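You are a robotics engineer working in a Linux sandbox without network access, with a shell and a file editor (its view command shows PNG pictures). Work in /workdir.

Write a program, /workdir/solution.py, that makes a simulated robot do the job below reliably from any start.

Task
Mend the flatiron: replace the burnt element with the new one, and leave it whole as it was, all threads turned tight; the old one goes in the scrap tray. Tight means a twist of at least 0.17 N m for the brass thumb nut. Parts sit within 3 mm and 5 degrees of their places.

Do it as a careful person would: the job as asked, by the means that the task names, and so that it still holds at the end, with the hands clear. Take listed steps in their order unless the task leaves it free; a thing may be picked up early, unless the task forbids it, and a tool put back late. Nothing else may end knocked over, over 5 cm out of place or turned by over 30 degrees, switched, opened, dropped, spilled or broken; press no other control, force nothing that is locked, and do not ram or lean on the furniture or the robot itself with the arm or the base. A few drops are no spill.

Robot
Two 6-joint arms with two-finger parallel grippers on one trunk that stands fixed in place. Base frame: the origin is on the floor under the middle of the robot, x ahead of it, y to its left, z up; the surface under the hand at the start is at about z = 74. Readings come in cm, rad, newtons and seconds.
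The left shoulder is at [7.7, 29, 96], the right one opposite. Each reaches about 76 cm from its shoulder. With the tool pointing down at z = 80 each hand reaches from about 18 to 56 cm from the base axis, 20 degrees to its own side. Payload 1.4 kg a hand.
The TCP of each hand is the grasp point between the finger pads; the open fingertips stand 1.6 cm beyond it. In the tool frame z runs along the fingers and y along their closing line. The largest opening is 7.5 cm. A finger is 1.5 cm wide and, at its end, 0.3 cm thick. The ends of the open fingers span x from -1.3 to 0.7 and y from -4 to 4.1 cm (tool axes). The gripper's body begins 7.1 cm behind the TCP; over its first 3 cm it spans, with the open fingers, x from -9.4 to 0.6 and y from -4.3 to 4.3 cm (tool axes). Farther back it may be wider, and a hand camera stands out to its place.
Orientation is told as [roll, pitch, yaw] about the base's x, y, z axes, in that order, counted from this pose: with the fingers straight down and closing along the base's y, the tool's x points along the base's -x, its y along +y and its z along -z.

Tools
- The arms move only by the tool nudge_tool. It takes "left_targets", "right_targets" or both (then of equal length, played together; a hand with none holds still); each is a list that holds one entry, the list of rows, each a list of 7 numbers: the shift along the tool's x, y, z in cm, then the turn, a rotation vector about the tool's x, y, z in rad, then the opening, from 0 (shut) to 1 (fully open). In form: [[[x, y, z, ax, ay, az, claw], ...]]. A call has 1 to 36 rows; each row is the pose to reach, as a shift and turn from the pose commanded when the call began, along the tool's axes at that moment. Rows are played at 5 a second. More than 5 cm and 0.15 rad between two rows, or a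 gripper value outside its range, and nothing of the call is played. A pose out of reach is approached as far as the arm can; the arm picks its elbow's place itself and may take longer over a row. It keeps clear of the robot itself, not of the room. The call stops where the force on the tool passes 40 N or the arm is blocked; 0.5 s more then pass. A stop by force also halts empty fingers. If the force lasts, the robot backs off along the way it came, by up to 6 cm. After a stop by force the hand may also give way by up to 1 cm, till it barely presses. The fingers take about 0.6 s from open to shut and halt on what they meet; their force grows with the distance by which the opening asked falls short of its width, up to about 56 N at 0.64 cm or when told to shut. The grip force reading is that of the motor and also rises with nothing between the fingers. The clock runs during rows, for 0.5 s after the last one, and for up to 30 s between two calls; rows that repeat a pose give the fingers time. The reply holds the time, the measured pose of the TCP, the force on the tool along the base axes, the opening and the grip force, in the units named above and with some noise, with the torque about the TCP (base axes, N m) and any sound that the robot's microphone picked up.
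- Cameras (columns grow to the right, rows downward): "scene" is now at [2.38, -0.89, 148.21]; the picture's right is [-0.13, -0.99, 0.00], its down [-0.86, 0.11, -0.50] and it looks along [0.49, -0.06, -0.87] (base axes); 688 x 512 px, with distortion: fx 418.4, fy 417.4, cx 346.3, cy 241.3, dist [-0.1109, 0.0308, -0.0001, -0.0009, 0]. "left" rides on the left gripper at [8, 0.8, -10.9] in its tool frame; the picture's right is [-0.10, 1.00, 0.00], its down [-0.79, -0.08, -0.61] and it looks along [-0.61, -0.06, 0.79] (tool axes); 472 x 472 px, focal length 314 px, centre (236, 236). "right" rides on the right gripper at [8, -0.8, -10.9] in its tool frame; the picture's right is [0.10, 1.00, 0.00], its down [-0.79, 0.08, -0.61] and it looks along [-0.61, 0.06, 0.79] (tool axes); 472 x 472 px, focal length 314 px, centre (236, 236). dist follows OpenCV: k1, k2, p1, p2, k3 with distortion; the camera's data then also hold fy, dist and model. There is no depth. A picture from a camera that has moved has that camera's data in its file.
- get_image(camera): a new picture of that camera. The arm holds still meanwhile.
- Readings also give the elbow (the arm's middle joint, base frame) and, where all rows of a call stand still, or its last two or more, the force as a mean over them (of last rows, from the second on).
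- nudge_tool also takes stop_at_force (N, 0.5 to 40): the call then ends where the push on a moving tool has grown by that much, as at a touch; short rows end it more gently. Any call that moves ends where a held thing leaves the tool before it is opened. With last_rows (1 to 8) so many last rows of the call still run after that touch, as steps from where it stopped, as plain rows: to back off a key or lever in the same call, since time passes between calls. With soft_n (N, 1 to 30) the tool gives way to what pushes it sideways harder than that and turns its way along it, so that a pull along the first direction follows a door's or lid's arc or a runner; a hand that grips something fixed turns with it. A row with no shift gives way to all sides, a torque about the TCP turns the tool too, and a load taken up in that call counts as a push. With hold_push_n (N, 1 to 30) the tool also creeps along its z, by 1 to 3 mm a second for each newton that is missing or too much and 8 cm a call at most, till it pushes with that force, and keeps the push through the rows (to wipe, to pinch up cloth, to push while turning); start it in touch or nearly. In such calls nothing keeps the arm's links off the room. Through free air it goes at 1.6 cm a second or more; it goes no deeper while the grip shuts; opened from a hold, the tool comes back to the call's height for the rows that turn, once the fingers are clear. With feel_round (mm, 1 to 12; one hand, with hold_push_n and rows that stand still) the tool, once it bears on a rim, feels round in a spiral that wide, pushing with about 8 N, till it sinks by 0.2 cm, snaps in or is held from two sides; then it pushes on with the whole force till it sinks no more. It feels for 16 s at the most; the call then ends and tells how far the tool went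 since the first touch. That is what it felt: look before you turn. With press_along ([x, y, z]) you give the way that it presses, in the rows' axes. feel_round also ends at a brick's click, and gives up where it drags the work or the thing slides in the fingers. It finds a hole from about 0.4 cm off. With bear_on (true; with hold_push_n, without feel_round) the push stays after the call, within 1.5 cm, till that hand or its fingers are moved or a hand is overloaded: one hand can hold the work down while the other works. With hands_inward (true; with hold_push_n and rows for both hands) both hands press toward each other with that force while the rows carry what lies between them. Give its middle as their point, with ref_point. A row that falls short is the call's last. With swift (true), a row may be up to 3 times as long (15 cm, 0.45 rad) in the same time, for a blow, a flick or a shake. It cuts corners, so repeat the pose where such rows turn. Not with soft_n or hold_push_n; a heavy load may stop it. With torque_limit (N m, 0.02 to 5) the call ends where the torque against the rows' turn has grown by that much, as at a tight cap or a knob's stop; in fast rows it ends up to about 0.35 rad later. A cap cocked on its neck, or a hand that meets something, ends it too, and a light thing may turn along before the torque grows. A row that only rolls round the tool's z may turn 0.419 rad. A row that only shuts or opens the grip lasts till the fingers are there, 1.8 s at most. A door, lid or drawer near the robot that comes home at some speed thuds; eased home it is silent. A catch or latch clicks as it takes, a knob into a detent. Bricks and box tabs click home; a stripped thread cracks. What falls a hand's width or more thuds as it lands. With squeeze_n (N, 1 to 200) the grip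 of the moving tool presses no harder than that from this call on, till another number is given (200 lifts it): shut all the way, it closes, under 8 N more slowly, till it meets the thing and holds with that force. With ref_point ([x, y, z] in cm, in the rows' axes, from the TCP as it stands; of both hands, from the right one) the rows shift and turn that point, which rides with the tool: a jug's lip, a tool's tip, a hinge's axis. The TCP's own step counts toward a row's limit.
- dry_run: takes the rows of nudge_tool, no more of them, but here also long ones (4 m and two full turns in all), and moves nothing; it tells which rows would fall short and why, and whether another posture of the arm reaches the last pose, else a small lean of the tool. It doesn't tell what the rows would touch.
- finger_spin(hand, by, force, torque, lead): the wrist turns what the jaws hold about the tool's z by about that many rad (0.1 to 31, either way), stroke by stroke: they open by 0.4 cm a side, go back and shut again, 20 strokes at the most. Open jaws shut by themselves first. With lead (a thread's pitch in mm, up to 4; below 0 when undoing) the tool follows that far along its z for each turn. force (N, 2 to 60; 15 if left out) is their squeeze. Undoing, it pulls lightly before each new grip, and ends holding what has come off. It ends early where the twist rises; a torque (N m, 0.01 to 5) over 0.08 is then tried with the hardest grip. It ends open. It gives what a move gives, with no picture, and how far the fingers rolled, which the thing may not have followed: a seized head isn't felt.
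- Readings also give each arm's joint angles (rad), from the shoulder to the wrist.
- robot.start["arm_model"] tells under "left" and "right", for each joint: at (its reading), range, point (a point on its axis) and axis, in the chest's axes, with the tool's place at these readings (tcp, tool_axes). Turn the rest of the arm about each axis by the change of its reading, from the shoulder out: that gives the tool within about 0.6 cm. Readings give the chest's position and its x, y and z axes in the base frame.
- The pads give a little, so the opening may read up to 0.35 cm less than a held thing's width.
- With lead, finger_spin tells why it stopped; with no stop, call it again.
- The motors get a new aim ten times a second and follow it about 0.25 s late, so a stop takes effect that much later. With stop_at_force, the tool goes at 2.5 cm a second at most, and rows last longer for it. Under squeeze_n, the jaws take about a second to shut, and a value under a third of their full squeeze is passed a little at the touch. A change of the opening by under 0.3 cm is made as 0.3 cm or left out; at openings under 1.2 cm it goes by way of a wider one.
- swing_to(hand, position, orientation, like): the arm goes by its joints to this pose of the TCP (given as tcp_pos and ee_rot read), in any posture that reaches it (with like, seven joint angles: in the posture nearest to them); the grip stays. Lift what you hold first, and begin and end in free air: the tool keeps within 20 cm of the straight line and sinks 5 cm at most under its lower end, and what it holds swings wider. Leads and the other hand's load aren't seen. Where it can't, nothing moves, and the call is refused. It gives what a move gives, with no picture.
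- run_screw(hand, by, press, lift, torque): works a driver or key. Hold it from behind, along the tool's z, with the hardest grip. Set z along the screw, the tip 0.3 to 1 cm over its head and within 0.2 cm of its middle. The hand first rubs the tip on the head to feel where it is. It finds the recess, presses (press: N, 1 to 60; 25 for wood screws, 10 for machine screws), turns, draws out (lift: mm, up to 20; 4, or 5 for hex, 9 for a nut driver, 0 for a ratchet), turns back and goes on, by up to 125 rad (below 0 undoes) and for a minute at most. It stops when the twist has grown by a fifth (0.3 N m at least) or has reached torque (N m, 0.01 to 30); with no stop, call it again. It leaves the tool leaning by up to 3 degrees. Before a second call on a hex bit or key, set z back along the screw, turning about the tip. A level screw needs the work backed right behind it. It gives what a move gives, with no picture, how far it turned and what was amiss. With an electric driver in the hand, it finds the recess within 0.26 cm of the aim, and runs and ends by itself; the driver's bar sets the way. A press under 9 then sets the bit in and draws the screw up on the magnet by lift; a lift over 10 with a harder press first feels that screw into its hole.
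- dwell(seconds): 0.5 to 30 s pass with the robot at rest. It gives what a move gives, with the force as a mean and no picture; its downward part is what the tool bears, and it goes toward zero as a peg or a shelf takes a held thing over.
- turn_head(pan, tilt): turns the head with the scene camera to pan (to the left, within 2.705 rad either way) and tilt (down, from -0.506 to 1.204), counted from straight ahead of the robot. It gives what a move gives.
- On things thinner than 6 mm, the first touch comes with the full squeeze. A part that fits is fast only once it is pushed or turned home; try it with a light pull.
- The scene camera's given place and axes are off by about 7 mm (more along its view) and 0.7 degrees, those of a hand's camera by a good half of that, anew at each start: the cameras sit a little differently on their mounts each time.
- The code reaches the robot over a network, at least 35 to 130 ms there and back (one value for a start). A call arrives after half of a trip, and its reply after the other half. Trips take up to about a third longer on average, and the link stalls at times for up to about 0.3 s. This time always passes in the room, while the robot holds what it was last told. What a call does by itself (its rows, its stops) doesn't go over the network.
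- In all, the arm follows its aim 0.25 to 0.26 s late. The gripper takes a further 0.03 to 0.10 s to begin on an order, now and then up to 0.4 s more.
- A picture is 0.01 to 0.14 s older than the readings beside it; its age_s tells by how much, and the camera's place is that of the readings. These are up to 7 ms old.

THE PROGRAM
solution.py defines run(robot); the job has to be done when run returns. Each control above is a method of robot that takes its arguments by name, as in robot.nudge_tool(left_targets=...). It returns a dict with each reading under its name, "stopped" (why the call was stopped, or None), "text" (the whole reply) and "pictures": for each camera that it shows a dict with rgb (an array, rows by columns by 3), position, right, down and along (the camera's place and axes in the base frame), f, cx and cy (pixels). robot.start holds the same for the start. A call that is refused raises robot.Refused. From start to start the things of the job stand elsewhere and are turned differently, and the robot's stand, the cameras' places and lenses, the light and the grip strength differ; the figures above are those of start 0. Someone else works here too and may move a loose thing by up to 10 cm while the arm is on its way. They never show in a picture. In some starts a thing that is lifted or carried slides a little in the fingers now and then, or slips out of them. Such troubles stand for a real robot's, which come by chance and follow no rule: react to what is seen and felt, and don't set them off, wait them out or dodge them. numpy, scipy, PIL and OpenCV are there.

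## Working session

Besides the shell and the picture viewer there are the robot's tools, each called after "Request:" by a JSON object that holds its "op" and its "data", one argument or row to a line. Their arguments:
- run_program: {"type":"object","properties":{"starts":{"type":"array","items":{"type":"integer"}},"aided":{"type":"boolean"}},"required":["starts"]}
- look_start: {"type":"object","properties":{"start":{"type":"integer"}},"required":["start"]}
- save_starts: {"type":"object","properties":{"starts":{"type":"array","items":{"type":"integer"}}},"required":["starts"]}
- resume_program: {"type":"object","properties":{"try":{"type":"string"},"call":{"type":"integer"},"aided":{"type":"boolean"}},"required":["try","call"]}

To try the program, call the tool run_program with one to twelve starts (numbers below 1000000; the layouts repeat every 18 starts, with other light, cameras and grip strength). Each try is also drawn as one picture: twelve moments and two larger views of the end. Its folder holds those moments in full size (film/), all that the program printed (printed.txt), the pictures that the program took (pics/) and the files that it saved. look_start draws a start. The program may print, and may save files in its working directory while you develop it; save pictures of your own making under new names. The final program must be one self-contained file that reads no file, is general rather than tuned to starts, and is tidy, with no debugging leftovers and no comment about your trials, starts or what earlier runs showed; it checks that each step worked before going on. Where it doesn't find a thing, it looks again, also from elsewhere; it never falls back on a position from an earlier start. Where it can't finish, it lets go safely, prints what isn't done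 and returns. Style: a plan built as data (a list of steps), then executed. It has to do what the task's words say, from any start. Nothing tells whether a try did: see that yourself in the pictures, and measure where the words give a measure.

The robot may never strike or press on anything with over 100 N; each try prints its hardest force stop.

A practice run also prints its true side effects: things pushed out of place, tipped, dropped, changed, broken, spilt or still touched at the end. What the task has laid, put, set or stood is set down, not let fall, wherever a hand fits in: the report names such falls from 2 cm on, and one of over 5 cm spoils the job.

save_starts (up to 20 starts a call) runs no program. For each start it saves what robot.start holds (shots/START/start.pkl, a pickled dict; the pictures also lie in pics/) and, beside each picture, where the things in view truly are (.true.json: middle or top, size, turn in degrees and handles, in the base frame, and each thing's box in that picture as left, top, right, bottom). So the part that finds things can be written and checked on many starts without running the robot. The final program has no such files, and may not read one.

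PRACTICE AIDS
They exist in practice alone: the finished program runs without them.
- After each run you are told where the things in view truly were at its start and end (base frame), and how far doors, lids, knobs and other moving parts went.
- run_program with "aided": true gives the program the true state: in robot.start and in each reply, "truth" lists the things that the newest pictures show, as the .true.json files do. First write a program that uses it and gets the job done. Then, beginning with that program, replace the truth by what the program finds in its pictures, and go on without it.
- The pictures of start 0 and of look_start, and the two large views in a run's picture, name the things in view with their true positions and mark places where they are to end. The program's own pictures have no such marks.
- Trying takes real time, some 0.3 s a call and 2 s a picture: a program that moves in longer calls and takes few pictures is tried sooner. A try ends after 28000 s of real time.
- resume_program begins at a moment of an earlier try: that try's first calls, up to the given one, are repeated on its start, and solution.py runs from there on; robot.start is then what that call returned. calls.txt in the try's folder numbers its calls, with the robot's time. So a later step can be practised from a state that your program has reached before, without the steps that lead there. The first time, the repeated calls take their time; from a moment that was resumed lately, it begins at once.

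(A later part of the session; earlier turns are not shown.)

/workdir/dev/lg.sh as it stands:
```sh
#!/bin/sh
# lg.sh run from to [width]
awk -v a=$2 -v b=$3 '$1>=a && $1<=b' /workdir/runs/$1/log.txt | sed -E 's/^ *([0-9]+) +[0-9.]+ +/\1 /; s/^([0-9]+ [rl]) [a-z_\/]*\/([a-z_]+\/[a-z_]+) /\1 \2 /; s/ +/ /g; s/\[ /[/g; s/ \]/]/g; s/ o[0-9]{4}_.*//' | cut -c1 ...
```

View /workdir/runs/037_start201/film.png

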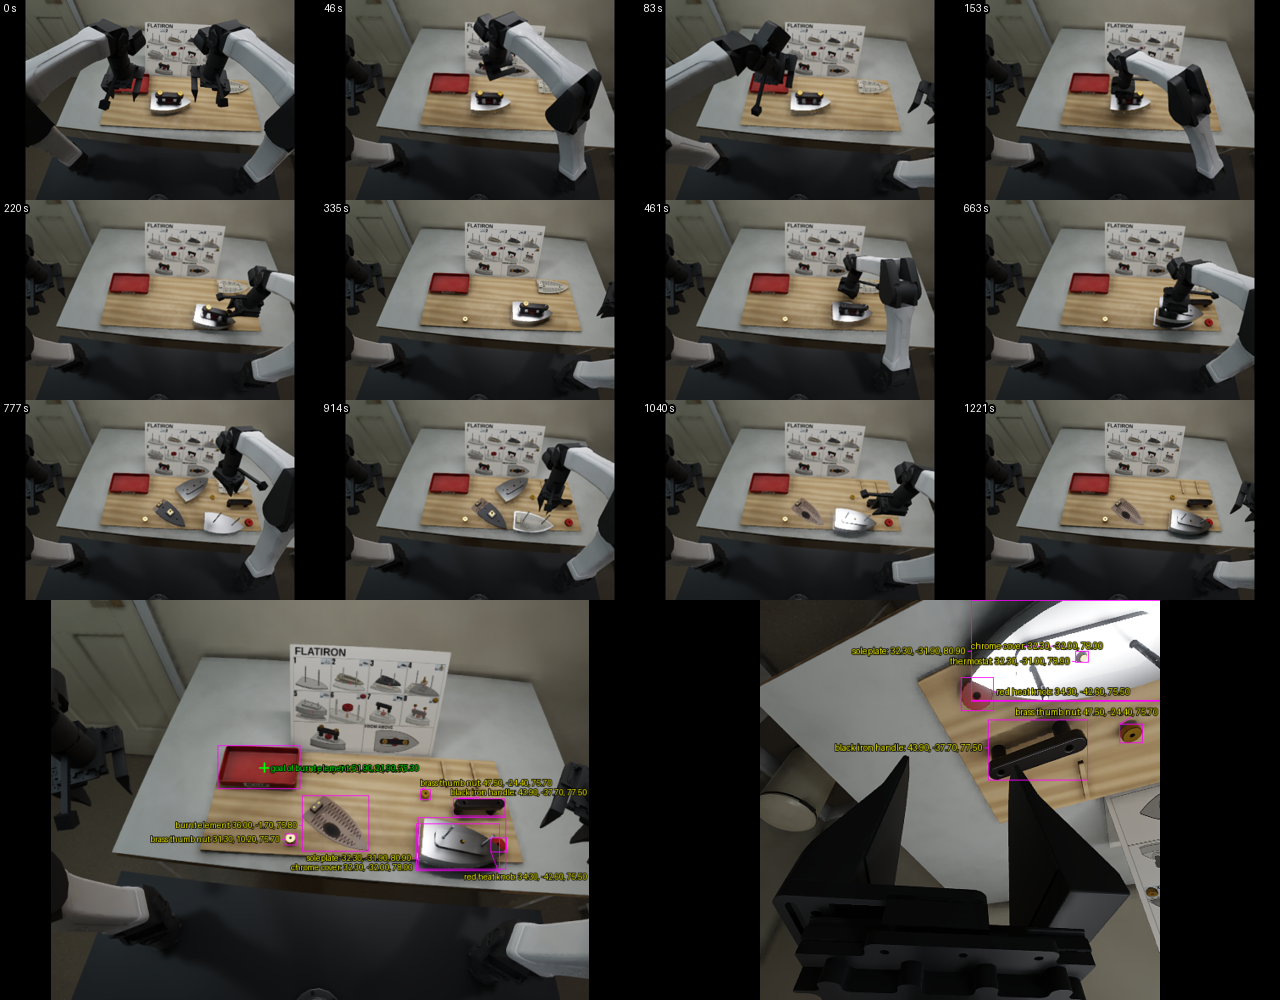

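```bash
cd /workdir && sh dev/lg.sh 037_start201 828 860 170 | head -60; echo ....; sh dev/lg.sh 037_start201 205 238 170 | head -60
```

```text
828 r travel/swing 7 [27.18 -41.87 99.95 y152.0 t[8.2 -4.]] lag [0.18 0.13 -0.05][0.5 0.3 0.7] F [1.6, -0.2, 1.0] tw 0.01 g 2.59 0.1
828 STEP 23 put on the knob 2102
828 TAKE right knob 3.1 0 2.1
829 r travel/swing 15 [33.98 -42.88 81.79 y-112.1 t[1.3 0.1]] lag [0.45 -0.12 0.6][0.3 -1.3 -1.1] F [-1.0, 0.6, 4.8] tw -0.09 g 5.6 0.0
830 r glance/snapshot 1 [33.97 -42.88 81.80 y-111.9 t[1.3 0.1]] lag [0.45 -0.12 0.61][0.3 -1.3 -1.] F [2.0, -0.1, 3.9] tw -0.12 g 5.6 0.3
831 SEE knob True [33.60 -42.76 74.79 y-110.9 t[0. 0.2]] d [0.07 0.01 -0.][-0. 0. -0.] score [0.84 0.46 0.43] share [0.91 0.91 0.91 0.93 0.91] view [1. 1. 1. 1. 1.] 0.0s
831 T red heat knob [34.3, -42.6, 75.5] -111.0 0 [74.9, 76.2]
832 r glide/steer 1 [34.07 -42.91 81.77 y-111.0 t[1.2 -0.1]] lag [1. -0.25 1.24][0.4 -2.5 -1.] F [1.4, 0.0, 7.2] tw -0.21 g 5.56 0.0
833 r glide/steer 1 [34.12 -42.84 81.74 y-110.7 t[1.2 -0.4]] lag [1.38 -0.29 1.61][0.2 -3.3 -0.8] F [1.9, -0.1, 12.9] tw -0.2 g 5.56 0.1
834 r glide/steer 1 [34.10 -42.86 81.70 y-110.6 t[1.1 -0.4]] lag [1.55 -0.37 1.85][-0. -4. -0.5] F [1.5, -0.6, 14.4] tw -0.15 g 5.56 0.0
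835 r glide/steer 1 [34.06 -42.84 81.67 y-110.7 t[0.9 -0.4]] lag [1.51 -0.43 1.82][-0.1 -4. -0.3] F [0.8, -1.0, 13.9] tw -0.1 g 5.56 0.0
836 r glide/steer 1 [34.03 -42.83 81.68 y-110.7 t[0.5 -0.5]] lag [1.49 -0.48 1.85][-0.4 -3.7 -0.1] F [1.9, -2.7, 12.7] tw -0.08 g 5.56 0.0
837 r glide/steer 1 [34.03 -42.82 81.69 y-110.6 t[0.4 -0.5]] lag [1.5 -0.53 1.85][-0.6 -3.7 0.1] F [1.7, -1.1, 13.0] tw -0.13 g 5.56 0.0
838 r glide/steer 2 [34.09 -42.82 81.51 y-110.7 t[0.2 -0.4]] lag [1.41 -0.55 2.99][-0.6 -3.4 0.1] F [1.6, -1.8, 21.4] tw -0.1 g 5.56 0.0
839 TEXT ['stops so far: 1', 'stopped in row 2 (right hand): the arm was blocked (hand on something outside); the commanded pose is now the measured one']
839 TROUBLE the right arm was stopped: stopped in row 2 (right hand): the arm was blocked (hand on something outside); the commanded pose is now the measured one
839 r glide/steer 2 [34.25 -42.66 81.57 y-110.8 t[0.3 0.3]] lag [0. 0. 0.][0. 0. 0.] F [0.6, -0.1, 4.0] tw -0.03 g 5.6 0.2
839 RECOVER
839 T soleplate [32.4, -31.9, 80.9] -98.0 0 [74.9, 86.9]
839 T new element [32.5, -31.7, 76.6] -98.0 0 [75.7, 77.6]
839 T pressure plate [32.2, -33.0, 76.8] -98.0 0 [76.0, 77.6]
839 T thermostat [32.4, -31.1, 78.9] -98.0 0 [76.8, 81.1]
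839 T chrome cover [32.4, -32.0, 78.0] -98.0 0 [75.7, 80.3]
839 T red heat knob [34.3, -42.6, 75.5] -111.0 0 [74.9, 76.2]
839 T black iron handle [44.0, -37.7, 77.5] -85.0 0 [74.9, 80.1]
839 T brass thumb nut [47.6, -24.4, 75.7] 30.0 0 [74.9, 76.5]
839 T brass thumb nut [31.3, 10.2, 75.7] -72.0 0 [74.9, 76.5]
839 T burnt element [36.0, -1.7, 75.8] -127.0 0 [74.9, 76.8]
839 T scrap None -87.0 None None
839 T iron repair board [44.3, -7.5, 74.8] -87.0 0 [74.0, 75.7]
839 T scrap tray [51.9, 21.9, 76.3] -87.0 0 [74.9, 77.7]
840 TEXT ['stops so far: 1']
840 r travel/swing 15 [26.92 -41.81 99.14 y151.9 t[7.5 -4.3]] lag [-0.08 0.19 -0.86][0.3 1.1 0.5] F [0.8, -0.1, 0.1] tw 0.04 g 5.6 0.0
841 TEXT ['stops so far: 1']
842 TEXT ['stops so far: 1']
842 TAKE right knob 3.1 0 2.1
843 TEXT ['stops so far: 1']
843 r travel/swing 15 [34.05 -42.87 81.75 y-111.5 t[1. 0.1]] lag [0.45 -0.12 0.57][0.3 -1. -0.6] F [1.8, 0.8, 4.2] tw -0.06 g 5.6 0.1
844 TEXT ['stops so far: 1']
844 r glance/snapshot 1 [34.05 -42.86 81.75 y-111.4 t[0.9 0.2]] lag [0.46 -0.11 0.56][0.3 -0.9 -0.5] F [1.5, -0.2, 3.3] tw -0.14 g 5.6 0.1
845 SEE knob True [33.60 -42.77 74.79 y-110.9 t[0. 0.2]] d [-0. -0.01 -0.][-0. 0. -0.] score [0.84 0.43 0.41] share [0.95 0.93 0.93 0.95 0.93] view [1. 1. 1. 1. 1.] 0.0s
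845 T red heat knob [34.3, -42.6, 75.5] -111.0 0 [74.9, 76.2]
846 TEXT ['stops so far: 1']
846 r glide/steer 1 [34.07 -42.86 81.71 y-111.3 t[1. -0.1]] lag [0.97 -0.2 1.11][0.5 -1.9 -0.8] F [1.7, 0.8, 11.2] tw -0.16 g 5.56 0.1
847 TEXT ['stops so far: 1']
847 r glide/steer 1 [34.07 -42.89 81.70 y-111.1 t[1. -0.5]] lag [1.3 -0.31 1.47][0.2 -2.7 -0.8] F [1.2, 1.2, 11.6] tw -0.21 g 5.56 0.0
848 TEXT ['stops so far: 1']
848 r glide/steer 1 [34.09 -42.89 81.71 y-111.0 t[1. -0.6]] lag [1.55 -0.4 1.84][-0.1 -3.4 -0.8] F [2.2, -1.0, 14.9] tw -0.19 g 5.56 0.0
849 TEXT ['stops so far: 1']
849 r glide/steer 1 [34.03 -42.87 81.65 y-110.7 t[0.5 -0.5]] lag [1.49 -0.47 1.81][-0.3 -3.6 -0.6] F [1.4, -0.5, 13.0] tw -0.14 g 5.56 0.1
850 TEXT ['stops so far: 1']
850 r glide/steer 1 [34.04 -42.87 81.65 y-110.8 t[0.5 -0.5]] lag [1.52 -0.54 1.83][-0.5 -3.8 -0.4] F [1.5, -1.2, 13.9] tw -0.17 g 5.56 0.0
851 TEXT ['stops so far: 1']
851 r glide/steer 1 [33.96 -42.83 81.63 y-110.9 t[-0. -0.5]] lag [1.43 -0.58 1.8][-0.7 -3.3 -0.4] F [1.0, -2.0, 13.6] tw -0.07 g 5.56 0.0
852 TEXT ['stops so far: 2', 'stopped in row 3 (right hand): the arm was blocked (hand on something outside); the commanded pose is now the measured one']
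852 TROUBLE the right arm was stopped: stopped in row 3 (right hand): the arm was blocked (hand on something outside); the commanded pose is now the measured one
852 r glide/steer 3 [34.12 -42.69 81.67 y-110.7 t[0.1 0.2]] lag [0. 0. 0.][0. 0. 0.] F [2.1, 0.1, 1.3] tw -0.1 g 5.56 0.2
852 RECOVER
852 T soleplate [32.4, -31.9, 80.9] -98.0 0 [74.9, 86.9]
852 T new element [32.4, -31.7, 76.6] -98.0 0 [75.7, 77.6]
....
205 r glide/steer 3 [30.45 10.74 81.31 y149.0 t[-0.1 -0.1]] lag [-0.11 -0.05 -0.59][-0.5 0.2 0.1] F [0.2, 0.4, 1.0] tw 0.04 g 3.74 0.0
205 STEP 7 shove 7 610
205 SHOVE [33.81 -23.99 74.87 y-100.7 t[-0. -0.2]] -> [42.40 -19.07 74.87 y-93.7 t[-0. -0.2]] -0.3
205 T soleplate [34.4, -24.0, 80.9] -100.0 0 [74.9, 86.9]
205 SLIDE [33.81 -23.99 74.87 y-100.7 t[-0. -0.2]] 3.7 [9.04 4.86 -0.]
205 T soleplate [34.4, -24.0, 80.9] -100.0 0 [74.9, 86.9]
206 r travel/swing 12 [33.10 -27.44 91.60 y94.6 t[0.1 0.2]] lag [-0.02 0.24 -0.25][-0. -0.1 0.3] F [-1.6, 0.0, -0.6] tw 0.03 g 2.55 0.0
207 r glance/snapshot 1 [33.02 -27.50 91.60 y94.4 t[-0.1 0.3]] lag [-0.1 0.18 -0.25][0.1 0.1 0.1] F [-0.1, 0.7, -0.4] tw 0.01 g 2.55 0.0
208 SEE soleplate True [33.73 -23.90 74.94 y-100.5 t[-0.1 -0.2]] d [-0.08 0.09 0.07][-0. -0. 0.1] score [0.38 0.37 0.33] share [0.93 0.92 0.4 0.92 0.92] view [0.58 0.58 0
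208 T soleplate [34.4, -24.0, 80.9] -100.0 0 [74.9, 86.9]
209 r glide/steer 1 [33.04 -27.58 91.84 y94.4 t[0. 0.3]] lag [-0.08 0.17 -0.3][0.1 0.2 -0.1] F [1.4, -0.7, -0.5] tw -0.01 g 2.55 0.1
210 r glide/steer 3 [33.19 -27.70 90.10 y94.4 t[0.6 0.3]] lag [0.07 0.06 0.16][0.1 -0.3 -0.2] F [0.7, -0.3, -0.4] tw 0.02 g 2.55 0.1
211 r glide/steer 3 [33.17 -27.69 87.46 y94.4 t[0. 0.2]] lag [0.2 -0.05 0.21][0.1 -0.3 -0.2] F [-0.6, 0.0, -0.1] tw 0.04 g 2.55 0.0
212 r glide/steer 1 [32.88 -27.65 87.25 y94.4 t[-0.4 0.3]] lag [0. -0.07 0.02][0.2 0.1 -0.3] F [0.3, 0.0, 0.4] tw 0.0 g 2.55 0.1
213 r glide/steer 1 [32.89 -27.64 87.25 y94.4 t[-0.4 0.1]] lag [-0.1 -0.11 -0.1][0.1 0.4 -0.3] F [0.8, 0.1, 0.7] tw -0.01 g 2.55 0.1
214 r glide/steer 1 [32.94 -27.62 87.25 y94.6 t[-0.2 0.2]] lag [-0.16 -0.13 -0.22][0. 0.6 -0.2] F [0.5, 0.2, 0.1] tw -0.01 g 2.55 0.2
215 r grip/set_fingers 1 [33.04 -27.64 87.25 y94.3 t[-0.1 0.1]] lag [-0.06 -0.14 -0.21][-0. 0.4 -0.5] F [-0.5, -0.2, 0.3] tw -0.02 g 0.49 53.4
216 r shove/drag_iron 4 [33.07 -27.61 87.36 y94.3 t[-0.1 0.2]] lag [0.04 0.03 -0.3][0.1 0. 0.] F [0.0, 1.5, -8.1] tw 0.02 g 0.49 53.4
217 r glide/steer 3 [34.47 -27.25 87.66 y94.4 t[-0.2 -0.6]] lag [-0.36 -0.58 -0.05][-0.7 0.2 0.1] F [-2.4, -1.9, -6.8] tw 0.07 g 0.49 52.6
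218 TEXT ['stopped in row 3 (right hand): the held thing left the tool; the commanded pose is now the measured one']
218 TROUBLE the right arm was stopped: stopped in row 3 (right hand): the held thing left the tool; the commanded pose is now the measured one
218 r glide/steer 3 [37.92 -24.89 89.05 y94.2 t[3.1 2.1]] lag [0. 0. 0.][0. 0. 0.] F [-0.7, -0.3, -0.7] tw 0.02 g 0.0 41.1
219 r shove/drag_iron 4 [38.10 -24.87 88.88 y94.0 t[3.8 2.2]] lag [0.18 0.02 0.24][0.1 -0.7 -0.2] F [0.4, 0.3, 0.1] tw -0.02 g 0.0 41.0
219 SLID [42.85 -19.13 74.87 y-100.7 t[-0. -0.2]]
219 T soleplate [37.1, -22.9, 80.9] -90.0 0 [74.9, 86.9]
219 RECOVER
219 T soleplate [37.1, -22.9, 80.9] -90.0 0 [74.9, 86.9]
219 T new element [55.8, -37.3, 76.6] -87.0 0 [75.7, 77.6]
219 T chrome cover [37.1, -22.9, 78.0] -90.0 0 [75.7, 80.3]
219 T red heat knob [37.1, -22.0, 80.9] -90.0 0 [80.3, 81.6]
219 T black iron handle [37.1, -21.8, 82.9] -90.0 0 [80.3, 85.5]
219 T brass thumb nut [37.1, -17.3, 86.3] -90.0 0 [85.5, 87.1]
219 T brass thumb nut [31.3, 10.2, 75.7] -72.0 0 [74.9, 76.5]
219 T scrap None -87.0 None None
219 T iron repair board [44.3, -7.5, 74.8] -87.0 0 [74.0, 75.7]
219 T scrap tray [51.9, 21.9, 76.3] -87.0 0 [74.9, 77.7]
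220 r free_hand/set_fingers 1 [38.00 -24.83 88.84 y94.2 t[3.6 2.3]] lag [0.07 0.06 0.2][0.2 -0.5 -0.] F [-0.3, 0.8, -0.8] tw -0.04 g 1.29 0.1
221 r withdraw/travel 2 [37.79 -24.84 90.56 y94.2 t[2.8 2.3]] lag [-0.13 0.05 -0.3][0.2 0.3 0.] F [-0.6, 0.4, -0.8] tw 0.0 g 1.29 0.0
222 r travel/swing 10 [27.13 -41.86 99.64 y151.2 t[8.2 -4.6]] lag [0.13 0.14 -0.36][0.1 0.3 -0.2] F [0.2, 0.1, -1.1] tw -0.03 g 1.29 0.1
225 r travel/swing 9 [43.45 -20.95 93.36 y-175.1 t[-2.9 9.3]] lag [0.02 -0.27 0.08][-0.3 -0.5 -0.7] F [-1.1, 0.3, 0.2] tw 0.01 g 1.29 0.0
226 r views/snapshot 1 [43.44 -20.90 93.35 y-174.8 t[-3. 9.5]] lag [0. -0.21 0.07][-0.1 -0.4 -0.5] F [-1.4, 0.3, -0.5] tw -0.02 g 1.29 0.0
228 r travel/swing 7 [40.42 -17.79 92.23 y152.1 t[1.9 -10.]] lag [-0.01 -0.16 -0.13][0.3 0.2 0.] F [0.5, 0.5, -0.3] tw -0.01 g 1.29 0.0
229 r views/snapshot 1 [40.44 -17.76 92.21 y152.1 t[1.9 -9.9]] lag [0.01 -0.13 -0.15][0.4 0.2 0.] F [-0.4, 0.9, -0.2] tw 0.02 g 1.29 0.1
230 SEE soleplate False [41.11 -22.64 74.54 y-89.4 t[-0.4 -1.3]] d [-1.74 -3.51 -0.33][1. -0.6 11.2] score [0.24 0.22 0.19] share [0.23 0.21 0.19 0.09 0.17] view [0.98 1.
230 T soleplate [37.1, -22.9, 80.9] -90.0 0 [74.9, 86.9]
231 r travel/swing 9 [27.14 -41.96 99.75 y151.6 t[7.9 -4.7]] lag [0.14 0.04 -0.25][-0.1 0.6 0.2] F [-0.6, -0.1, -0.9] tw -0.02 g 1.29 0.2
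232 SEE soleplate True [36.15 -22.70 74.90 y-89.7 t[0. -0.]] d [-6.7 -3.57 0.04][-0.2 0. 10.9] score [0.5 0.43 0.42] share [0.91 0.49 0.48 0.09 0.91] view [1. 1. 1. 1. 1.
232 T soleplate [37.1, -22.9, 80.9] -90.0 0 [74.9, 86.9]
233 r travel/swing 7 [36.88 -26.04 95.35 y176.8 t[-4.8 -2.1]] lag [-0.14 -0.22 -0.06][0.2 -0.6 -0.5] F [-1.7, 0.8, -0.7] tw 0.0 g 1.29 0.1
234 r views/snapshot 1 [36.88 -25.98 95.36 y176.8 t[-4.8 -2.1]] lag [-0.15 -0.15 -0.05][0.1 -0.5 -0.4] F [-0.7, 0.1, -0.4] tw -0.01 g 1.29 0.1
236 r travel/swing 10 [36.29 -18.10 92.91 y121.5 t[16.7 14.9]] lag [0.03 -0.1 -0.05][0.3 0.3 -0.2] F [1.0, 2.1, 0.1] tw 0.01 g 1.29 0.0
237 r views/snapshot 1 [36.29 -18.08 92.89 y121.7 t[16.6 15.]] lag [0.03 -0.08 -0.06][0.3 0.4 -0.] F [0.7, -0.4, -0.2] tw -0.01 g 1.29 0.0
238 SEE soleplate True [36.24 -22.66 74.73 y-89.4 t[-0.2 -1.2]] d [0.1 0.03 -0.17][1.1 -0.2 0.3] score [0.63 0.45 0.45] share [0.87 0.85 0.4 0.87 0.59] view [1. 1. 1. 1. 
238 T soleplate [37.1, -22.9, 80.9] -90.0 0 [74.9, 86.9]
238 STEP 8 undo the rear nut 677
```

```bash
cd /workdir && cat dev/src/60_looking.py
```

```text
# ----------------------------------------------------------------------------------- looking

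LYING, STANDING, UNSURE = ([1, 1, z, tilt, tilt, 0.1] for z, tilt in ((0.02, 0.001), (0.05, 0.002), (0.7, 0.02)))


def sightings(bench, arm, target, margin=2.5):
    """Random tool poses in free air from which a hand's camera sees a point."""
    count, draw = 4000, bench.random.uniform
    heading = np.arctan2(*(target - arm.base[:3, 3])[1::-1])
    tools = (flat(yaw=heading + draw(-1.7, 1.7, count))
             @ pose(turn=draw([-0.5, -0.7, 0], [0.5, 0.2, 0], (count, 3))) @ downward(0, 0, 0))
    sights = apply(arm.mount, draw([-0.3, -0.6, 1], [0.3, -0.1, 1], (count, 3)) * draw(17, 48, (count, 1)))
    tools[:, :3, 3] = target - np.einsum("nab,nb->na", tools[:, :3, :3], sights)
    tools = tools[(arm.leeway(tools) > 1) & (tools[:, 2, 3] < 108)]
    hull = arm.hull(tools)
    tools = tools[np.minimum(clearance(hull, bench.obstacles()), hull[..., 2].min(-1) - FLOOR) > margin]
    if not len(tools):
        raise Trouble(f"the {arm.name} camera has no view")
    return tools


def landmarks(shape):
    edges = contour(shape, vec(0, 0, 40))[0]
    return edges[::1 + len(edges) // 60]


def views(bench, arm, name, count, radius):
    """Pictures from different sides that show the most of a thing and of a rim round it, but no other nut."""
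    edges = apply(bench.places[name], landmarks(bench.shape(name)))
    middle = edges.mean(0)
    points = edges + radius * unit((edges - middle) * [1, 1, 0])
    tools = sightings(bench, arm, middle)
    eyes = point(tools @ arm.mount)
    frame = arm.develop(bench.robot.start["pictures"][arm.name])
    merit = (frame.shows(apply(frame.tool @ inverse(tools), points)).mean(1)
             - 0.5 * hidden(bench.obstacles(name), eyes, middle)
             - 0.012 * np.linalg.norm(eyes - middle, axis=1) + 0.5 * unit(eyes - middle)[:, 2])
    pictures = []
    for _ in range(count):
        best = np.argmax(merit - 0.08 * np.abs(arm.joints(tools) - arm.joints(arm.aim)).max(1))
        merit += 0.025 * np.minimum(np.linalg.norm((eyes - eyes[best])[:, :2], axis=1), 12)
        travel(bench, arm, tools[best])
        pictures.append(arm.snapshot())
    for picture, nut in itertools.product(pictures, NUTS):
        if nut in bench.places and nut != name:
            picture.blank(apply(bench.places[nut], np.vstack([prism.corners() for prism in NUT])))
    return pictures


def overview(bench):
    """A picture of the head's camera with the hands out of the way."""
    withdraw(bench)
    picture = Picture(bench.robot.get_image(camera="scene")["pictures"]["scene"])
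    picture.eye = bench.levelling @ picture.given @ bench.scene_error
    return picture


def look_alike(bench, name, place):
    """Whether what is seen at a place is another part, or a drawing in the leaflet."""
    others = [bench.places[other] for other in (*SEATS, "soleplate") if other in bench.places and other != name]
    drawn = name in SEATS and point(inverse(bench.places["board"]) @ place)[1] > 17
    return drawn or any(apart(place, other) < 2 for other in others)


def recognise(bench, name, pictures, radius, turn, spread=STANDING, guess=None):
    """Seek a loose thing round its last place, and note where it is; tells whether it was found."""
    shape, guess = bench.shape(name), bench.places[name] if guess is None else guess
    if name in ROUND:
        turn, spread = 0, [*LYING[:5], 1e-4]
    lean, trials = inverse(level(guess, guess[2, 3])) @ guess, []
    clearest = max(pictures, key=lambda picture: picture.shows(apply(guess, landmarks(shape))).mean())
    candidates = search(shape, guess, clearest, radius, turn)
    for score, T in [*candidates, (candidates[-1][0], guess @ inverse(lean))]:
        T, share, in_view = fit(shape, T @ lean, [clearest], spread)
        merit = (score / max(in_view, 0.4) + share * min(in_view / 0.25, 1)) / 2
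        trials.append((0 if radius > 5 and look_alike(bench, name, T) else merit, T))
    merit, T = max(trials, key=lambda trial: trial[0])
    T, share, _ = fit(shape, T, pictures, spread)
    found = min(merit, share) > (0.35 if name == "board" else 0.5)
    if found:
        bench.places[name] = T
    return found


def vote(shape, guess, pictures, spread):
    """Fit a shape to all pictures at once; each then tells by itself how well that pose suits it."""
    T = fit(shape, guess, pictures, spread, (16, 12, 8, 6, 4, 3, 2))[0]
    shares, in_view = np.transpose([fit(shape, T, [picture], np.repeat([0.15, 0.01], 3), (6, 4, 3, 2))[1:]
                                    for picture in pictures])
    return shares @ in_view / max(in_view.sum(), len(pictures) / 2), T


def recognise_fallen(bench, name, pictures, radius, enough=0.62):
    """Seek a part however it lies, first on the board and then at the heights of the other things."""
    shape, trials = bench.shape(name), []
    if name in SMALL:
        lies, spread = [lie_of(name, tilt) for tilt in TUMBLES[name]], np.repeat([0.3, 0.01], 3)
    else:
        lies, spread = [lie_of(name, *lean) for lean in LEANS], np.repeat([1, 0.15], 3)
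    for ground in FLOOR + np.arange(6):
        found = []
        for lie, picture in itertools.product(lies, pictures):
            turn = np.pi if name in SMALL and abs(lie[2, 2]) < 0.99 else 0 if name in ROUND else np.pi / 4
            found += [(score, T @ lie) for score, T
                      in search(shape, level(bench.places[name], ground), picture, radius, turn, lie)[:2]]
        for _, guess in sorted(found, key=lambda entry: -entry[0])[:12]:
            share, T = vote(shape, guess, pictures, spread)
            trials.append((share - 0.2 * look_alike(bench, name, T), T))
        share, T = max(trials, key=lambda trial: trial[0])
        if share > 0.75:
            break
    if share > enough:
        bench.places[name] = T
    return share > enough


def glance(bench, arm, name):
    """Look for an upright, loose thing from where the hand is."""
    return upright(bench.places[name]) and recognise(bench, name, [arm.snapshot()], 1.5, 0.12)


def locate(bench, arm, name):
    """Find a loose thing from close by; if it is gone, seek it with the head's camera and from afar."""
    def from_near():
        if name in SMALL:
            return recognise_fallen(bench, name, views(bench, arm, name, 3, 2.5), 5)
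        pictures = views(bench, arm, name, 2, 1.5)
        may_lean = name in SEATS and (bench.lost or tilt_of(last) > 0.05)
        return (may_lean and recognise_fallen(bench, name, pictures, 8)
                or recognise(bench, name, pictures, 4, 0.2, UNSURE))

    def from_head():
        return recognise(bench, name, [overview(bench)], 42, np.pi, LYING, lying @ flat(*point(inverse(lying) @ board)))

    def from_afar():
        bench.places[name] = lying
        pictures = views(bench, arm, name, 3, 12)
        if name in SMALL:
            return recognise_fallen(bench, name, pictures, 14, 0.4)
        return any(recognise(bench, name, [picture], 14, np.pi) for picture in pictures)

    board, last, lying = bench.places["board"], bench.places[name], level(bench.places[name], FLOOR)
    if not (from_near() or from_head() and from_near() or from_afar() and from_near()):
        bench.places[name] = last
        raise Trouble(f"the {name} is not to be seen")


def check_grasp(bench, arm, felt=False):
    """See how the held thing lies in the fingers; its depth there stays as it is if that has been `felt`."""
    if abs(arm.gap - arm.hold.width) > 0.5:
        raise Trouble(f"the {arm.held} has slipped")
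    shape, picture = bench.shape(arm.held), arm.photograph()
    if arm.held in SMALL:
        spread, reaches, turns = [0.3, 0.3, 0.03, 0.007, 0.007, 1e-4], (12, 8, 6, 4, 3, 2, 2), [0]
    else:
        spread, reaches, turns = [0.3, 0.3, 0.1, 0.007, 0.007, 0.03], (8, 6, 4, 3, 2, 2), [0, -0.06, 0.06]
    trials = []
    for x, z, turn in itertools.product((0, -0.4, 0.4), [0] if felt else [0, 0.4, 0.8], turns):
        guess = arm.pose @ pose((x, 0, z + 1), (0, turn, 0)) @ pose((0, 0, -1)) @ arm.grasp
        T, share, _ = fit(shape, guess, [picture], spread, reaches)
        edge_on = arm.held not in ROUND and point(inverse(T) @ picture.eye)[2] < 1.5
        trials.append((0 if edge_on else share - 0.1 * bool(trials), T))
        if trials[-1][0] > 0.78:
            break
    share, T = max(trials, key=lambda trial: trial[0])
    if share > 0.4:
        arm.grasp = inverse(arm.pose) @ T
    return picture


def sits(bench, name, pictures):
    """Whether pictures show a part in its seat."""
    place, seat = bench.places["soleplate"], bench.on_root(name)
    spread = [0.3, 0.3, 0.3] + [1e-4 if name in SMALL else 0.02] * 3
    T, share, _ = fit(bench.shape("soleplate", name), place, pictures, spread)
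    off = step_between(place @ seat, T @ seat)
    return share > 0.55 and np.linalg.norm(off[:3]) < 0.4 and np.linalg.norm(off[3:]) < 0.08


def element_clings(arm, picture):
    """Whether the terminal block of the burnt element shows at the heel of the held plate."""
    block = [prism.moved(UNDER_PLATE) for prism in SHAPES["burnt element"][1:4]]
    return fit(block, picture.tool @ arm.grasp, [picture], [0.2, 0.2, 0.1, 0.01, 0.01, 0.02])[1] > 0.5


def shade_share(name, place, pictures):
    """How much of a part's top at this place has the part's shade in the pictures."""
    top = SHAPES[name][0]
    return np.mean([shade_map(picture.sample(picture.project(apply(place, top.face()))), top.shade,
                              picture.brightness()) for picture in pictures])


def pocket_empty(bench, arm):
    """Whether the thermostat has jumped out of the plate."""
    return shade_share("thermostat", bench.pose_of("thermostat"), views(bench, arm, bench.root("plate"), 2, 1.5)) < 0.2


def find_lost(bench, arm, name):
    """A part that is lost over the studs may be in or on its seat; else it lies on the board."""
    lying = bench.pose_of(name)
    if bench.on_iron(name, lying, 3):
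        pictures = views(bench, arm, "soleplate", 2, 1.5)
        bench.attach(name, height=np.clip((bench.seats[name] - SEATS[name])[2, 3], 0, THREAD))
        if (recognise(bench, "soleplate", pictures, 4, 0.2) and sits(bench, name, pictures)
                and shade_share(name, bench.pose_of(name), pictures) > 0.4):
            return
        bench.detach(name)
        if name == "knob" and shade_share(name, raised(bench.pose_of(name), 0.4), pictures) > 0.6:
            return
        bench.places[name] = lying
    locate(bench, arm, name)


# ------------------------------------------------------------------------------------ survey

def seek(bench, name, picture, guess, radius, turn):
    """Find a thing in an overview; if that fails, move the head and the hands for the next one."""
    if not recognise(bench, name, [picture], radius, turn, LYING, guess):
        pan, tilt = bench.robot.start["head pan, tilt"] + bench.random.uniform(-0.15, 0.15, 2)
        bench.robot.turn_head(pan=float(pan), tilt=float(tilt))
        for arm in bench.arms:
            arm.rest[2, 3] = REST_HEIGHT + bench.random.uniform(0, 4)
            arm.swing([arm.rest])
        raise Trouble(f"the {name} is not to be seen")
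    return level(bench.places[name], FLOOR)


def find_things(bench):
    """Find the board roughly, then what lies on it, then the edges of the board that bears all that."""
    picture, ahead = overview(bench), flat(42, -10, FLOOR, -np.pi / 2)
    board = seek(bench, "board", picture, ahead, 30, np.pi / 2)
    things = [seek(bench, name, picture, raised(ahead, height), 48, turn) for name, height, turn
              in (("soleplate", 0, np.pi), ("tray", 0, np.pi / 2), ("new element", STICK_HEIGHT, np.pi))]
    bench.places["sticks"] = things[-1]
    picture.blank(SHOULDER_PLATE)
    first, _, last = np.sort(point(inverse(board) @ things)[:, 0])
    slack = max(32 - (last - first) / 2, 4)
    bench.places["board"] = seek(bench, "board", picture, board @ flat((first + last) / 2), slack, 0.1)


def clear_view(bench):
    for arm in bench.arms:
        arm.reset_aim()
        arm.swing([arm.rest])


def tour(bench, arm, count=12):
    """Pictures of the leaflet and the iron from postures that differ as much as they can."""
    tools = sightings(bench, arm, point(bench.places["board"], 0, 12, 2), 7)
    tools = tools[arm.hull(tools)[..., 2].min(1) > FLOOR + STUD_TOP + 4.5]
    joints, chosen, pictures, slips = arm.joints(tools), [0], [], []
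    while len(chosen) < count:
        chosen.append(np.linalg.norm((joints[:, None] - joints[chosen]) / joints.std(0), axis=2).min(1).argmax())
    while chosen:
        chosen.sort(key=lambda k: -np.abs(joints[k] - arm.joints(arm.aim)).max())
        arm.swing([tools[chosen.pop()]])
        pictures.append(arm.snapshot())
        slips.append(step_between(np.eye(4), inverse(arm.reading) @ pictures[-1].given @ inverse(arm.given_mount)))
    arm.swing([arm.rest])
    usual = pose(*np.median(slips, axis=0).reshape(2, 3))
    arm.given_mount = usual @ arm.given_mount
    for picture in pictures:
        picture.tool = picture.tool @ inverse(usual)
    return pictures


def calibrate_arms(bench):
    scene, pictures = overview(bench), {arm: tour(bench, arm) for arm in bench.arms}
    for arm in bench.arms:
        arm.mount = mount_from_fingers(arm, pictures[arm])
    bench.scene_error = calibrate(scene, pictures)


def measure_things(bench):
    """The iron stands level on the board, so it tells how the calibrated frame has to be set straight."""
    locate(bench, bench.right, "soleplate")
    bench.home = level(bench.places["soleplate"], FLOOR)
    shift = bench.home @ inverse(bench.places["soleplate"])
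    bench.levelling = shift @ bench.levelling
    for arm in bench.arms:
        arm.shift(shift)
    find_things(bench)
    bench.places["soleplate"] = bench.home
    locate(bench, bench.right, "new element")
```

```bash
cd /workdir && grep -n "SHOVE\|SLID\|TROUBLE" runs/037_start158/log.txt | sed -E 's/ +/ /g' | cut -c1-170; cat dev/moved.py | head -30
```

```text
82: 91 126.0 TROUBLE the new element is not to be seen
276: 216 327.2 SHOVE [25.64 -19.39 75.01 y-82.9 t[0.1 0.1]] -> [21.09 -23.83 75.01 y-77.5 t[0.1 0.1]] -3.4
278: 216 327.2 SLIDE [25.64 -19.39 75.01 y-82.9 t[0.1 0.1]] 3.7 [-4.2 -4.38 -0. ]
302: 237 353.6 SLID [21.99 -23.85 74.97 y-94.0 t[0.2 0.1]]
304: 237 353.6 SHOVED [21.99 -23.85 74.97 y-94.0 t[0.2 0.1]]
318: 247 365.8 TROUBLE the soleplate has been moved
330: 250 370.3 SLIDE [22.19 -23.80 74.88 y-93.9 t[-0.1 -0. ]] 3.7 [4.23 4.43 0. ]
354: 271 394.4 SLID [25.50 -20.08 74.90 y-88.8 t[0.2 0.2]]
544: 402 568.8 SHOVE [25.63 -20.24 74.92 y-88.5 t[-0.1 0.3]] -> [20.32 -21.27 74.92 y-95.1 t[-0.1 0.3]] -3.5
546: 402 568.8 SLIDE [25.63 -20.24 74.92 y-88.5 t[-0.1 0.3]] 3.7 [-5.74 -1.02 -0. ]
579: 431 609.7 SLID [21.21 -21.40 74.55 y-109.0 t[-0.1 -0.2]]
581: 431 609.7 SLIDE [21.21 -21.40 74.55 y-109.0 t[-0.1 -0.2]] -5.7 [-2.24 0.42 0. ]
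604: 451 634.1 SLID [20.44 -21.25 74.98 y-104.1 t[0.1 0.2]]
606: 451 634.1 SHOVED [20.44 -21.25 74.98 y-104.1 t[0.1 0.2]]
638: 478 673.4 TROUBLE the soleplate has been moved
651: 481 678.7 SLIDE [20.55 -21.15 74.58 y-104.5 t[-0.7 -0.6]] 3.7 [6.55 1.67 0. ]
684: 510 715.9 SLID [25.33 -19.61 74.94 y-84.1 t[0.1 0.1]]
765: 569 783.5 SHOVE [25.21 -19.60 74.94 y-84.6 t[0.2 0.3]] -> [18.88 -22.81 74.94 y-94.1 t[0.2 0.3]] -4.9
767: 569 783.5 SLIDE [25.21 -19.60 74.94 y-84.6 t[0.2 0.3]] 3.7 [-6.94 -3.22 0. ]
792: 591 806.7 SLID [18.91 -23.07 74.95 y-88.8 t[0.3 0.3]]
794: 591 806.7 SLIDE [18.91 -23.07 74.95 y-88.8 t[0.3 0.3]] -5.7 [ 0.49 0.25 -0. ]
821: 615 831.0 SLID [18.98 -23.36 75.07 y-88.4 t[0.1 0. ]]
823: 615 831.0 SHOVED [18.98 -23.36 75.07 y-88.4 t[0.1 0. ]]
854: 642 867.1 TROUBLE the soleplate is not to be seen
899: 672 901.6 TROUBLE the soleplate has been moved
914: 675 906.0 SLIDE [18.83 -23.49 74.99 y-88.3 t[-0.1 0.2]] 3.7 [ 7.23 4.13 -0. ]
939: 697 931.0 SLID [26.07 -19.59 74.98 y-87.1 t[0.2 0.2]]
1031: 760 1003.8 SHOVE [26.10 -19.69 75.00 y-86.7 t[0.1 0.2]] -> [22.06 -24.22 75.00 y-84.9 t[0.1 0.2]] -2.0
1033: 760 1003.8 SLIDE [26.10 -19.69 75.00 y-86.7 t[0.1 0.2]] 3.7 [-3.92 -4.52 -0. ]
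1036: 761 1007.4 TROUBLE the right arm was stopped: stopped in row 10 (right hand): the arm was blocked (hand on something outside); the commanded pose is now the measure
1038: 761 1007.4 SLID [26.10 -19.69 75.00 y-86.7 t[0.1 0.2]]
1088: 781 1031.4 TROUBLE the soleplate has been moved
1312: 872 1130.3 SHOVE [23.73 -21.92 74.98 y-102.5 t[0.4 0.2]] -> [19.15 -25.25 74.98 y-110.6 t[0.4 0.2]] -4.9
1314: 872 1130.3 SLIDE [23.73 -21.92 74.98 y-102.5 t[0.4 0.2]] 3.7 [-5.08 -3.18 0. ]
1356: 892 1153.6 TROUBLE the right hand doesn't get to its place
1359: 893 1155.0 SLID [18.65 -25.10 74.98 y-102.5 t[0.4 0.2]]
1393: 904 1167.0 SLIDE [20.93 -25.71 74.98 y-113.6 t[-0.2 -0.1]] 3.7 [ 6.72 6.04 -0. ]
1441: 928 1193.5 SLID [27.32 -20.12 75.13 y-111.4 t[0.1 0.3]]
1848:1091 1389.5 SHOVE [27.34 -20.27 74.89 y-111.2 t[-0.2 -0.3]] -> [19.93 -22.78 74.89 y-114.4 t[-0.2 -0.3]] -4.5
1850:1091 1389.5 SLIDE [27.34 -20.27 74.89 y-111.2 t[-0.2 -0.3]] -5.7 [-7.12 -2.63 0. ]
1892:1112 1415.1 SLID [20.92 -23.01 74.99 y-104.2 t[-0. -0.3]]
1894:1112 1415.1 SHOVED [20.92 -23.01 74.99 y-104.2 t[-0. -0.3]]
1931:1126 1432.8 TROUBLE the iron isn't where it was
2022:1164 1486.0 SLIDE [20.93 -22.99 74.98 y-104.2 t[-0. -0.5]] -5.7 [ 2.66 3.74 -0. ]
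2062:1184 1511.3 SLID [23.68 -18.97 74.88 y-105.0 t[-0.3 -0.2]]
# when did the leaflet / board / tray move
import sys,pickle,numpy as np
def shots(run):
    f=open(f'/workdir/runs/{run}/shots.pkl','rb')
    import glob,os
    fs=sorted([x for x in (glob.glob(f'/workdir/keep/{run}/*t.png') or glob.glob(f'/workdir/runs/{run}/pics/*t.png')) if '/000_' not in x],key=lambda x:int(os.path.basename(x).split('_')[0]))
    while 1:
        try: yield dict(pickle.load(f),file=fs.pop(0) if fs else None)
        except EOFError: return
if __name__=='__main__':
  for run in sys.argv[1:]:
    last={}
    for s in shots(run):
        for t in s['truth'] or []:
            if t['name'] in('iron leaflet','iron repair board','scrap tray'):
                c=np.array(t['centre']); l=last.get(t['name'])
                if l and np.abs(c-l[0]).max()>.15: print(run,t['name'],l[1],'->',s['n'],s['step'],l[0],c)
                last[t['name']]=(c,s['n'])
```

```bash
cd /workdir && cat dev/src/40_arm.py
```

```text
# -------------------------------------------------------------------------------------- arms

SHOULDER, UPPER_ARM, FOREARM, WRIST = 2.0, 26.4, 25.22, 7.4
LINKS = [((0, 0, 0), 2), ((SHOULDER, 0, 0), 1), ((0, 0, UPPER_ARM), 1),
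         ((0, 0, FOREARM), 1), ((0, 0, WRIST), 0), ((0, 0, 0), 2)]
HAND = pose((4.4, 0, 16.63))
JOINT_LOW, JOINT_HIGH = vec(-1.5, -0.7, 0.2, -1.27, -1.5, -2.03), vec(1.5, 2.0, 2.7, 1.75, 1.5, 2.03)
SWING_PLAY, PITCH_FLEX, LEAN_FLEX = 0.0022, 0.012, 0.011
STIFFNESS = vec(8000, 8000, 8000, 2000, 1000, 1000)
MOST_LAG = vec(1.2, 1.2, 1.5, 0.06, 0.06, 0.06)
FULL_GAP, REST_HEIGHT = 7.5, 100.
SHOULDER_PLATE = np.array([(x, y, 90) for x in (-5, 16) for y in (-45, 0, 45)])
FINGER = np.array([(0.843, 2.246, -5.365), (0.719, 0.691, -1.319), (0.65, 0.241, 1.498), (0.558, 0, 1.526),
                   (-0.518, 0, 1.577), (-1.67, 0, 0.16), (-2.834, 0.06, -1.162), (-8, 0, -7), (0.85, 2.3, -7)])


def fingers(gap):
    """The corners of both fingers as the hand's camera sees them, in the tool's frame."""
    return [(FINGER + [0, gap / 2, 0]) * [1, side, 1] for side in (-1, 1)]


def hand_hull(gap):
    """Points on the outside of the hand, in the tool's frame."""
    finger = [(0, 0.3, 1.6), (0.7, 0.8, -1.5), (-3, 0.3, -1.2), (0.8, 2.3, -5), (-5.5, 0.3, -4)]
    return np.array([(x, side * (gap / 2 + y), z) for x, y, z in finger for side in (-1, 1)]
                    + [(x, y, -6.8) for x in (-9.4, -6, -2.6, 0.8) for y in (-5.5, -2, 2, 5.5)]
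                    + [(x, y, -8.8) for x in (4, 7, 10) for y in (-3, 0, 3)]
                    + [(0, 0, 1.6), (-9.4, -4, -24), (-9.4, 4, -24)])


class Arm:
    """One arm. `pose` is where its tool is and `aim` where it is told to be, both corrected by
    the offsets of the joints; `command` is the aim as the robot itself reckons it. `grasp` is
    the pose of the `held` thing in the tool's frame, `load` its weight and `origin` where it lay."""

    def __init__(self, robot, name):
        self.robot, self.name = robot, name
        self.side = 1 if name == "left" else -1
        self.base = pose(vec(*robot.start["arm_model"][name]["point"][0][:2], 0) + robot.start["chest position"])
        self.frame, self.offsets, self.heading = np.eye(4), np.zeros(6), 0.
        self.take_readings(robot.start)
        self.command, self.aim, self.opening = self.reading, self.pose, self.gap
        self.held, self.hold, self.grasp, self.origin, self.load = None, None, None, None, 0.
        self.rest = downward(27, 42 * self.side, REST_HEIGHT, 0.5 * self.side, -0.17)
        self.given_mount = inverse(self.reading) @ Picture.given_pose(robot.start["pictures"][name])
        self.mount = self.given_mount

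    def shift(self, T):
        """Correct the place at which the whole arm is taken to stand."""
        self.frame, self.base, self.command = T @ np.array([self.frame, self.base, self.command])
        self.take_readings(self.reply)
        self.aim = self.pose

    def forward(self, joints):
        T = self.base
        for (shift, axis), angle in zip(LINKS, np.moveaxis(joints, -1, 0)):
            T = T @ pose(shift, np.multiply.outer(angle, np.eye(3)[axis]))
        return T @ HAND

    def joints(self, tool):
        T = inverse(self.base) @ tool @ inverse(HAND)
        swing = np.arctan2(T[..., 1, 3], T[..., 0, 3])
        T = flat(yaw=-swing) @ T
        pitch = np.arctan2(T[..., 0, 2], T[..., 2, 2]) % (2 * np.pi)
        out, up = T[..., 0, 3] - SHOULDER - WRIST * np.sin(pitch), T[..., 2, 3] - WRIST * np.cos(pitch)
        elbow = np.arccos(np.clip((out ** 2 + up ** 2 - UPPER_ARM ** 2 - FOREARM ** 2)
                                  / (2 * UPPER_ARM * FOREARM), -1, 1))
        shoulder = np.arctan2(out, up) - np.arctan2(FOREARM * np.sin(elbow), UPPER_ARM + FOREARM * np.cos(elbow))
        return np.stack([swing, shoulder, elbow, pitch - shoulder - elbow,
                         -np.arcsin(np.clip(T[..., 1, 2], -1, 1)), np.arctan2(T[..., 1, 0], T[..., 1, 1])], -1)

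    def bend(self, joints):
        """How far the links are off their motors: the offsets, and the hand's weight on the wrist."""
        return (self.offsets + np.multiply.outer(np.sin(joints[..., 1:4].sum(-1)), PITCH_FLEX * np.eye(6)[3])
                - np.multiply.outer(np.sin(joints[..., 4]), LEAN_FLEX * np.eye(6)[4]))

    def motors(self, tool):
        joints = self.joints(tool)
        return joints - self.bend(joints - self.offsets)

    def leeway(self, tool):
        """Roughly how far the tool could go on from a pose; below zero it is out of reach."""
        motors = self.motors(tool)
        stretch = (UPPER_ARM + FOREARM) * (np.cos(JOINT_LOW[2] / 2) - np.cos(motors[..., 2] / 2))
        return np.minimum(stretch, 12 * np.minimum(motors - JOINT_LOW, JOINT_HIGH - motors).min(-1))

    def corrected(self, reading):
        """The true pose for a reading. The first joint has play and trails its motor."""
        joints = self.joints(reading)
        joints[0] = self.heading = np.clip(self.heading, joints[0] - SWING_PLAY, joints[0] + SWING_PLAY)
        return self.forward(joints + self.bend(joints))

    def sag(self, motors):
        """How far each newton in the hand turns the joints."""
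        heights = self.forward(motors[:, None] + 1e-3 * np.eye(7, 6))[..., 2, 3]
        return (heights[:, :6] - heights[:, 6:]) / 1e-3 / STIFFNESS

    def take_readings(self, reply):
        self.reading = self.frame @ downward(*reply[self.name + "_tcp_pos"], *reply[self.name + "_ee_rot"][::-1])
        self.pose = self.corrected(self.reading)
        self.gap = reply[self.name + "_finger_gap"]
        self.twist = reply[self.name + "_wrist_torque"][2]
        self.reply = reply

    def reset_aim(self):
        """In free air, tell the robot outright to stay where it is, so that its command is known."""
        position, orientation, joints = (list(self.reply[f"{self.name}_{key}"])
                                         for key in ("tcp_pos", "ee_rot", "joint angles"))
        self.command, self.aim = self.reading, self.pose
        self.take_readings(self.robot.swing_to(hand=self.name, position=position, orientation=orientation, like=joints))

    def follow(self, aims, load=None, **options):
        """Play these aims, one a row, and meanwhile take up or give off a load."""
        motors = self.motors(np.array(aims))
        loads = np.linspace(self.load, self.load if load is None else load, len(aims) + 1)[1:]
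        commands = self.forward(np.clip(motors + loads[:, None] * self.sag(motors), JOINT_LOW, JOINT_HIGH))
        self.load = loads[-1]
        for first in range(0, len(commands), 36):
            batch = commands[first:first + 36]
            rows = [[*step_between(np.eye(4), inverse(self.command) @ T).tolist(), min(self.opening / FULL_GAP, 1.)]
                    for T in batch]
            reply = self.robot.nudge_tool(**{self.name + "_targets": [rows]}, **options)
            self.take_readings(reply)
            self.command, self.aim = batch[-1], aims[first + len(batch) - 1]
            if reply["stopped"]:
                self.command, self.aim = self.reading, self.pose
                raise Trouble(f"the {self.name} arm was stopped: {reply['stopped']}")

    def swing(self, poses, pace=4.):
        """Go through poses by the joints, starting and ending gently."""
        corners = self.joints(np.array([self.aim, *poses]))
        joints = np.vstack([np.linspace(a, b, 6) for a, b in zip(corners, corners[1:])])
        steps = np.array([step_between(A, B) for A, B in itertools.pairwise(self.forward(joints))])
        sizes = np.maximum(np.linalg.norm(steps[:, :3], axis=1) / pace, np.linalg.norm(steps[:, 3:], axis=1) / 0.13)
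        clock = np.r_[0, np.cumsum(sizes + 1e-6)]
        rows = np.linspace(-0.6, clock[-1] + 0.6, int(clock[-1] + 1.2) + 2)[1:]
        self.follow(self.forward(np.array([np.interp(rows, clock, angles) for angles in joints.T]).T))

    def steer(self, target, gain=1., pace=1.):
        """One straight move to a target, aimed beyond it by as much as the tool now trails."""
        goal = stepped(self.pose, gain * step_between(self.pose, target))
        lag = np.clip(step_between(self.pose, self.aim), -MOST_LAG, MOST_LAG)
        self.follow(line(self.aim, stepped(goal, lag), pace))

    @property
    def pressure(self):
        """How far the aim lies below the tool; each cm is about 7 N."""
        return self.pose[2, 3] - self.aim[2, 3]

    def miss(self, target):
        return np.linalg.norm(step_between(self.pose, target) * [1, 1, 1, 8, 8, 8])

    def glide(self, goal, tolerance=0.15):
        """Go straight to a goal in short moves, then close in on it."""
        for waypoint in line(self.pose, goal, 2.5):
            self.steer(waypoint)
            if self.miss(waypoint) > 1.8:
                raise Trouble(f"the {self.name} hand is held up")
        for attempt in range(6):
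            if self.miss(goal) < tolerance * (1 + attempt / 5):
                return
            self.steer(goal, 0.7)
        if self.miss(goal) > tolerance + 0.45:
            raise Trouble(f"the {self.name} hand doesn't get to its place")

    def jiggle(self, reach, bearing, rounds=4):
        """Ease off what the tool rests on, then come down again while rocking to and fro."""
        rows = np.arange(4 * rounds + 1)
        across = reach * np.sin(rows * np.pi / 2) * np.exp(1j * (bearing + 0.3 * rows))
        steps = np.c_[across.real, across.imag, np.linspace(0.25, -0.5, len(rows)), 0 * rows, 0 * rows,
                      0.05 * reach * np.sin(rows * 3 * np.pi / 8)]
        self.follow([*(stepped(self.pose, step) for step in steps), raised(self.pose, -0.8)])

    def set_fingers(self, opening, squeeze=200):
        self.opening = opening
        self.follow([self.aim], squeeze_n=squeeze)

    def wrist(self, tools):
        """Points on the motor that stands out ahead of the wrist."""
        middle, along = point(tools, *-point(HAND)), tools[..., :3, 2]
        across = unit(np.cross([0, 0, 1], middle - point(self.base)))
        return np.stack([middle + 10 * np.cross(along, across) + 3.5 * rim for rim in (along, across, -across)], -2)

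    def hull(self, tools):
        """Points on the wrist, the hand and what it holds, for each of these poses."""
        points = [hand_hull(max(self.gap, self.opening))]
        if self.held:
            points.append(apply(self.grasp, footprint(self.held)))
        return np.concatenate([self.wrist(tools), apply(tools, np.vstack(points))], -2)

    def photograph(self):
        data = self.robot.get_image(camera=self.name)["pictures"][self.name]
        self.pose = self.corrected(self.frame @ Picture.given_pose(data) @ inverse(self.given_mount))
        return self.develop(data)

    def snapshot(self):
        """A picture taken when the hand has come to rest."""
        self.follow([self.aim])
        return self.photograph()

    def develop(self, data):
        picture = Picture(data, self.mount)
        for finger in fingers(self.gap):
            picture.blank(finger[1:7])
            picture.blank(finger[[0, 1, 6, 7, 8]])
        picture.blank(np.array([(0.8, y, z) for y in (-7, 7) for z in (-5.6, -10)]))
        picture.tool, picture.eye = self.pose, self.pose @ self.mount
        return picture
```

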